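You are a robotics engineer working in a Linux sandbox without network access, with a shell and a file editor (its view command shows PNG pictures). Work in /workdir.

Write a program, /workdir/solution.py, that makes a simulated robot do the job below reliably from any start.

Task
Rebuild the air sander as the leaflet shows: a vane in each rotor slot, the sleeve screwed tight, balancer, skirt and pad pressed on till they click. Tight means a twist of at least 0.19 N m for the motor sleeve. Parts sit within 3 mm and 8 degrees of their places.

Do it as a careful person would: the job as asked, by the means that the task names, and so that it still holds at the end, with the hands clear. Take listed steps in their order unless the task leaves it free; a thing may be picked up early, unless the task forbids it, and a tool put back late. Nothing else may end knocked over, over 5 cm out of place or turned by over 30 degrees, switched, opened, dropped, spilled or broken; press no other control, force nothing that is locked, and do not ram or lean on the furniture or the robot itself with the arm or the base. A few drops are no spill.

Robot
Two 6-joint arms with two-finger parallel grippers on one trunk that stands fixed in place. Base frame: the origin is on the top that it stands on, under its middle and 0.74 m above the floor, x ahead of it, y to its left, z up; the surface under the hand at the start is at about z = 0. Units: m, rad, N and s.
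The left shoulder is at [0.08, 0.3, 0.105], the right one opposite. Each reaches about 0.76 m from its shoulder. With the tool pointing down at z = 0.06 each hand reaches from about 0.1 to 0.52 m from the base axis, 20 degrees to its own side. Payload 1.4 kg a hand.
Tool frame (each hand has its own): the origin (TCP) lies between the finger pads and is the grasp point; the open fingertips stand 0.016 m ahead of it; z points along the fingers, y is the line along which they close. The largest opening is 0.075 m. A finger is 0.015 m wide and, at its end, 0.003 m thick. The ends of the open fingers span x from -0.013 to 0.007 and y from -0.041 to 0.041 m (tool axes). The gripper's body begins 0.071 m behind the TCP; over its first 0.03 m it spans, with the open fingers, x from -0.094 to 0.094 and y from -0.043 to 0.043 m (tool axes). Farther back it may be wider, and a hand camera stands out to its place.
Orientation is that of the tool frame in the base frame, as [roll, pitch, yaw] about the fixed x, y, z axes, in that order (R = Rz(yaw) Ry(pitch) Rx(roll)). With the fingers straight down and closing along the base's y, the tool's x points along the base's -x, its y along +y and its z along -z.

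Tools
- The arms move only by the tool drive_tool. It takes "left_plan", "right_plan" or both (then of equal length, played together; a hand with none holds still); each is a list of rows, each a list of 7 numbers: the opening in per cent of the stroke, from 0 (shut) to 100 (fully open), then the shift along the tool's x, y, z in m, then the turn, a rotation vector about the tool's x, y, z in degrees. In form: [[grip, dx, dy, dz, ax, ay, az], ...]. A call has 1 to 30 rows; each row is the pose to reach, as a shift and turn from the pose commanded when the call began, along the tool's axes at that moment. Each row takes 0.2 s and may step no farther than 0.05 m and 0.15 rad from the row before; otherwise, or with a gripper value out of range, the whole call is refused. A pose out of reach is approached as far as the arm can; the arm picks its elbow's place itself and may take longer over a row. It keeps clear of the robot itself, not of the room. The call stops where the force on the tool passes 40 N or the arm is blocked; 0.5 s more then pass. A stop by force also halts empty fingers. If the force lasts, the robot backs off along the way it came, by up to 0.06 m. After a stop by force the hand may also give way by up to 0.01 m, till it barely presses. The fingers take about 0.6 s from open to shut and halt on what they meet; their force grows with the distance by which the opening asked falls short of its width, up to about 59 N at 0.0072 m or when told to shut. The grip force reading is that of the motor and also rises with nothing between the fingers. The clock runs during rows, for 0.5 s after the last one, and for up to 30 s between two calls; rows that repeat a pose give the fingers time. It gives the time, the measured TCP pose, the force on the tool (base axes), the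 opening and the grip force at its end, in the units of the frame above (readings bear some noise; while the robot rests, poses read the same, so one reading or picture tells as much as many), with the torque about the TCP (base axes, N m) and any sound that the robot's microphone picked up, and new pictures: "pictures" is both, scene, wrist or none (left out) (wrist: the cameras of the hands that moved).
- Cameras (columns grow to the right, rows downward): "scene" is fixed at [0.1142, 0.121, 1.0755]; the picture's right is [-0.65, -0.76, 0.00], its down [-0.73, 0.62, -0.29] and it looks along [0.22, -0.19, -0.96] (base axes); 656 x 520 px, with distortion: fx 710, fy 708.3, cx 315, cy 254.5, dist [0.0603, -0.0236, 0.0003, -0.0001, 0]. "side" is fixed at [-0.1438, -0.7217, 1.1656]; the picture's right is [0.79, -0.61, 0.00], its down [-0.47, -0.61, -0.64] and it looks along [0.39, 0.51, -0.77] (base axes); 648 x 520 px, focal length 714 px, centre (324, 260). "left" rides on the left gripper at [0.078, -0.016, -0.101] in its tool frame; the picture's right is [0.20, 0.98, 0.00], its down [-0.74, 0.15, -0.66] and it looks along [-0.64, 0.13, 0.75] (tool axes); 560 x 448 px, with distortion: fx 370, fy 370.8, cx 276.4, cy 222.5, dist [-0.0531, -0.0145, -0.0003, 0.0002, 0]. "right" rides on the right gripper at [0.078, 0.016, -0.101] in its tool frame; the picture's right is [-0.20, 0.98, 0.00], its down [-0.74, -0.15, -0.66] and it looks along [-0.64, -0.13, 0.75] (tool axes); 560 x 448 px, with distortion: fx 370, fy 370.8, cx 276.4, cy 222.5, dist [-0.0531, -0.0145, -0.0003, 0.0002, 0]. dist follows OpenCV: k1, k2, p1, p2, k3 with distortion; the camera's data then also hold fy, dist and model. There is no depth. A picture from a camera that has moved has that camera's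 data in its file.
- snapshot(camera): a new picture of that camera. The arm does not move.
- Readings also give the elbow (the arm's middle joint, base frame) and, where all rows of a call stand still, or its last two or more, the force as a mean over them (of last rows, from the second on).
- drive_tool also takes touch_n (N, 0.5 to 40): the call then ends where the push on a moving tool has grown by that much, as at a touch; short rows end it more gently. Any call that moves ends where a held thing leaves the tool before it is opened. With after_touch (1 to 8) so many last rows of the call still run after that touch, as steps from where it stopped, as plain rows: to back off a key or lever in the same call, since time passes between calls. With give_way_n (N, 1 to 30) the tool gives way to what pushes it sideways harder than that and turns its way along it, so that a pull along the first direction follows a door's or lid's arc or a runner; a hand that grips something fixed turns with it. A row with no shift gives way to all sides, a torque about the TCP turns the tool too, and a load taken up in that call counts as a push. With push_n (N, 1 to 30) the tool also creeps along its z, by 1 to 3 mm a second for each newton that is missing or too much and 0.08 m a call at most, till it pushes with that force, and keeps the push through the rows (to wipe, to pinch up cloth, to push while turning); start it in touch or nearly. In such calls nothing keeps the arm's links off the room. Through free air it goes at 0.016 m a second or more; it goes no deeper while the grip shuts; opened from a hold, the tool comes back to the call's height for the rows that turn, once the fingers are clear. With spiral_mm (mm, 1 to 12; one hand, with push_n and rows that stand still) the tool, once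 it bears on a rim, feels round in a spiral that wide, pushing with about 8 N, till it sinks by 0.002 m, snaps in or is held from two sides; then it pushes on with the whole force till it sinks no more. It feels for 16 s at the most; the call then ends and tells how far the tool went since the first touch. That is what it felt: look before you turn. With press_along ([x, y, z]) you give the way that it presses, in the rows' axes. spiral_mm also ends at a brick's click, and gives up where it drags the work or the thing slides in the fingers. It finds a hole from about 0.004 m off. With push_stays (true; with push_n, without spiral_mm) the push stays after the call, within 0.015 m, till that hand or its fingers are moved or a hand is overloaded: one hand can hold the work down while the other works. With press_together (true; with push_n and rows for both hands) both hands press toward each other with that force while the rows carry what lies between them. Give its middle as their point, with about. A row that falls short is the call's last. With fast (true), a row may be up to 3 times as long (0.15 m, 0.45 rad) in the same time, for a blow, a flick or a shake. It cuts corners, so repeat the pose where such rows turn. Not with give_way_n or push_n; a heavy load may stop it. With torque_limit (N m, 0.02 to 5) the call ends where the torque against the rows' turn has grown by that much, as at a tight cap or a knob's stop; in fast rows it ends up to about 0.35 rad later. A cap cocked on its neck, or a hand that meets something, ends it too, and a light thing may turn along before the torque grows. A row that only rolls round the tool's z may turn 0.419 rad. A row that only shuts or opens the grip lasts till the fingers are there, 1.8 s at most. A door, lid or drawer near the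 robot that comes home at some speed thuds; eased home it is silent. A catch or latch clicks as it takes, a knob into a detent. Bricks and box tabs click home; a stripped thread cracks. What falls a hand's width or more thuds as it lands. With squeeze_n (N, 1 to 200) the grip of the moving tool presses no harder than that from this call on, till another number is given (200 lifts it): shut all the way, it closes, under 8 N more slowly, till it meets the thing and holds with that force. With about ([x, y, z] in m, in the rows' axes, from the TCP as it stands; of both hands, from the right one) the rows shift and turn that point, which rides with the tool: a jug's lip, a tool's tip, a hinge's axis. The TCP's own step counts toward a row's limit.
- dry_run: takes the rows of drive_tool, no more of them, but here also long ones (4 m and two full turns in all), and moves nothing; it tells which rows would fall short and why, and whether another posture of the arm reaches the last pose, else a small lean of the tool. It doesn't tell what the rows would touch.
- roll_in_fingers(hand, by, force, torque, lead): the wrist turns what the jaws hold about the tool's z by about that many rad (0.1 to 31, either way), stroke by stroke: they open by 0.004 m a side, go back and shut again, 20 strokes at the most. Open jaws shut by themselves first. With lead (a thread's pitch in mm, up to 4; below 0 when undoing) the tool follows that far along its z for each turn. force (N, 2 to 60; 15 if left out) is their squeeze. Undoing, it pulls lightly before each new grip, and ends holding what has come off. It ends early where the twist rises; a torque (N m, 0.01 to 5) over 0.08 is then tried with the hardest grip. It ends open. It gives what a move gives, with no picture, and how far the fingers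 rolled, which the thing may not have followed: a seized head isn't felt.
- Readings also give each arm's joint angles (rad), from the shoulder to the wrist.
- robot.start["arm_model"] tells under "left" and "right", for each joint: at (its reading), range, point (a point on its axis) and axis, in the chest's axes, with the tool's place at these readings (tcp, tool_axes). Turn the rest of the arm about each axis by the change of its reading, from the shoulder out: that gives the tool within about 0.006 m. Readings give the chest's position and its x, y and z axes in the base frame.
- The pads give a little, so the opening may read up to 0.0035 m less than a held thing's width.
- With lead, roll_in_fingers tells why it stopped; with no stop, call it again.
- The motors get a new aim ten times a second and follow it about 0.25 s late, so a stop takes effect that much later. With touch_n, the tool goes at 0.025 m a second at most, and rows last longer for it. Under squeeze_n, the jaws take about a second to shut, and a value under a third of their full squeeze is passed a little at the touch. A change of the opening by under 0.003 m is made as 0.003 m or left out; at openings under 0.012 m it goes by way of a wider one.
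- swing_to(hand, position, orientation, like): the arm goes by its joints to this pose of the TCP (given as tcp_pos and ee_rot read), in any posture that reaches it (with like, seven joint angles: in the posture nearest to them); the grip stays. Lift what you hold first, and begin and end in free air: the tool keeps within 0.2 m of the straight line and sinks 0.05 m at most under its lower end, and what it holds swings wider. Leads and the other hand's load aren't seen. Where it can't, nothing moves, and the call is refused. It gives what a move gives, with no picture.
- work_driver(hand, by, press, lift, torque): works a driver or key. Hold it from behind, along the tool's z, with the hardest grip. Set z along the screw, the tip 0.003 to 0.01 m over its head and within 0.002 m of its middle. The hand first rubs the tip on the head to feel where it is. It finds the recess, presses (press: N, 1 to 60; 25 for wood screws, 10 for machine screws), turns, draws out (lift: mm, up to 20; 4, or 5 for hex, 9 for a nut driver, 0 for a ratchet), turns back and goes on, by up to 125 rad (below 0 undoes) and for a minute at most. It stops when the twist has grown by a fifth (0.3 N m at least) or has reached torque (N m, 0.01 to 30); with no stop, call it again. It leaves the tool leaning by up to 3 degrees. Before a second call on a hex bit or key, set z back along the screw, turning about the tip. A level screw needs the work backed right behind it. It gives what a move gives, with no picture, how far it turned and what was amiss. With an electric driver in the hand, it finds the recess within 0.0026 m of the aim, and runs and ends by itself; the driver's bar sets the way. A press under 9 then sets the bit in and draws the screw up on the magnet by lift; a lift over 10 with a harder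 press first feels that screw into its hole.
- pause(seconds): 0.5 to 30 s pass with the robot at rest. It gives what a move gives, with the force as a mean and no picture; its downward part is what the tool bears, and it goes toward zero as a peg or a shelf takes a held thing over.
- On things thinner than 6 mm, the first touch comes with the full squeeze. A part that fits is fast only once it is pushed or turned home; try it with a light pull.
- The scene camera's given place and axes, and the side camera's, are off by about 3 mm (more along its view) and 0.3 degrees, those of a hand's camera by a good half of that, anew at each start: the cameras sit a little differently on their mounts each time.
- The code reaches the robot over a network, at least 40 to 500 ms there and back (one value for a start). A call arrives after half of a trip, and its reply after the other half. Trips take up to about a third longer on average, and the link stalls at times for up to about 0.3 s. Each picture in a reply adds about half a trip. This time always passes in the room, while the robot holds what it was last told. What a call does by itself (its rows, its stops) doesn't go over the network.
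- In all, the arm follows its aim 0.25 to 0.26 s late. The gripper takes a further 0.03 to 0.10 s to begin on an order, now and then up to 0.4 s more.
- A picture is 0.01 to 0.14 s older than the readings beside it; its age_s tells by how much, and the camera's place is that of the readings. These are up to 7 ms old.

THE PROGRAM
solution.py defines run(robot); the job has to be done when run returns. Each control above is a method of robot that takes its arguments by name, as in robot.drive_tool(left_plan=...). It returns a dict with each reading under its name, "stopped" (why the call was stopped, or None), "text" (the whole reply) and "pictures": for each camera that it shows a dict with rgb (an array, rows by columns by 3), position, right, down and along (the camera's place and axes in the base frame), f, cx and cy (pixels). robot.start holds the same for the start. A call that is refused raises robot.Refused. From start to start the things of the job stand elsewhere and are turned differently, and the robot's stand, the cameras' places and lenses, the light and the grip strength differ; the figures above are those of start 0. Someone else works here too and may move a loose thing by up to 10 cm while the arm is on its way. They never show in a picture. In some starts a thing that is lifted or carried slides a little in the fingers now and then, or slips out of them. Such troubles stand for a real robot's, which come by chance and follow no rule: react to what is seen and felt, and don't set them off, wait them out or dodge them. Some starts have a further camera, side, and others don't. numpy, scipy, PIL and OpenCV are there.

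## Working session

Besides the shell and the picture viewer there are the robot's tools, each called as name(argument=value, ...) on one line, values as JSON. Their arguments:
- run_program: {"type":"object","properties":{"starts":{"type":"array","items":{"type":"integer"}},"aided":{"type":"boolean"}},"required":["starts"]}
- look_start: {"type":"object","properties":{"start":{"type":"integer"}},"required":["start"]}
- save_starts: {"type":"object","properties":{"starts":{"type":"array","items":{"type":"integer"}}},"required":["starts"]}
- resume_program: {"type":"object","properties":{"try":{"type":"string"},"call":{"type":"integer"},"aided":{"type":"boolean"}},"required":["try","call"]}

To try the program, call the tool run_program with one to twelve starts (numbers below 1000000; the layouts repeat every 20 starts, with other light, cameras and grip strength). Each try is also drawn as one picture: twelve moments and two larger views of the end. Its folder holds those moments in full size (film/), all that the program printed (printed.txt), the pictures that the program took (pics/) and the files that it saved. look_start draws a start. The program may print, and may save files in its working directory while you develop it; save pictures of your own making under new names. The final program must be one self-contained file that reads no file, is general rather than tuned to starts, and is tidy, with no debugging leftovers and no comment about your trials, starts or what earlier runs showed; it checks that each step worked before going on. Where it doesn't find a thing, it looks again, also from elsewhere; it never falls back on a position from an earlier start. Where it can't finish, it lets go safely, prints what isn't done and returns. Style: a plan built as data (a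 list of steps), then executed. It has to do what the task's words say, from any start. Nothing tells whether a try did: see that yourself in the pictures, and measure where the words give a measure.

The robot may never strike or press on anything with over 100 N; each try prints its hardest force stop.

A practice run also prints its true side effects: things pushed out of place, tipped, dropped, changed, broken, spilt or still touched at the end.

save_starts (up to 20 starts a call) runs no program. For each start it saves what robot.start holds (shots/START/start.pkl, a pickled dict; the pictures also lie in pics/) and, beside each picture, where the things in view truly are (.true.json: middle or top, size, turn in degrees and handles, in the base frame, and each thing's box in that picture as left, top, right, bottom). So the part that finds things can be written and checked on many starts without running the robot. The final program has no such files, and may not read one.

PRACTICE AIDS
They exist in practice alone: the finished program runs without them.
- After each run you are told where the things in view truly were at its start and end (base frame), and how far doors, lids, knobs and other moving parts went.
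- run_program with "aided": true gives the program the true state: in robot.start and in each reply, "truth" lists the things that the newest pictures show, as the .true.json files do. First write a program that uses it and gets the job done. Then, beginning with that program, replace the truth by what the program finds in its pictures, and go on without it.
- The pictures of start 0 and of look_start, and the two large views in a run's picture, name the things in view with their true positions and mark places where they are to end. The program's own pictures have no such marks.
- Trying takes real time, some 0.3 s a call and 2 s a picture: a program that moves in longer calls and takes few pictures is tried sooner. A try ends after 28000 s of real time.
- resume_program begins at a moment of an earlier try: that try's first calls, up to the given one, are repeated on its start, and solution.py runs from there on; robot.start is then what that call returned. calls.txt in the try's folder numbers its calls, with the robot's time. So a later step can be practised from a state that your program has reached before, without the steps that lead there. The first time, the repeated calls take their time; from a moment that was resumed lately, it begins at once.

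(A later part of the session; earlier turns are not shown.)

View /workdir/v/c.png

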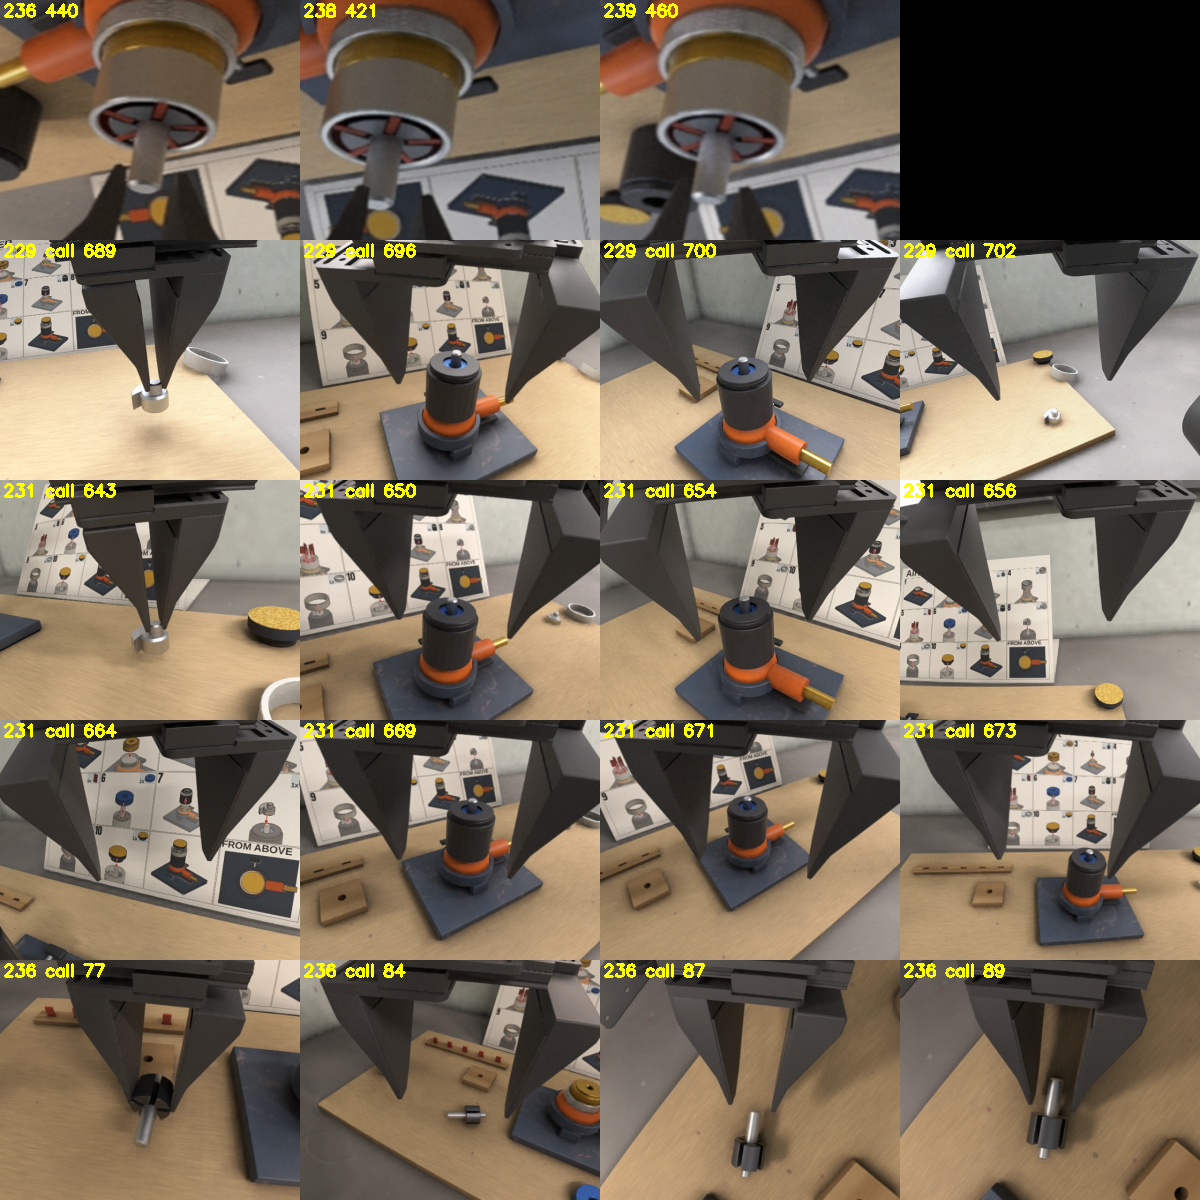

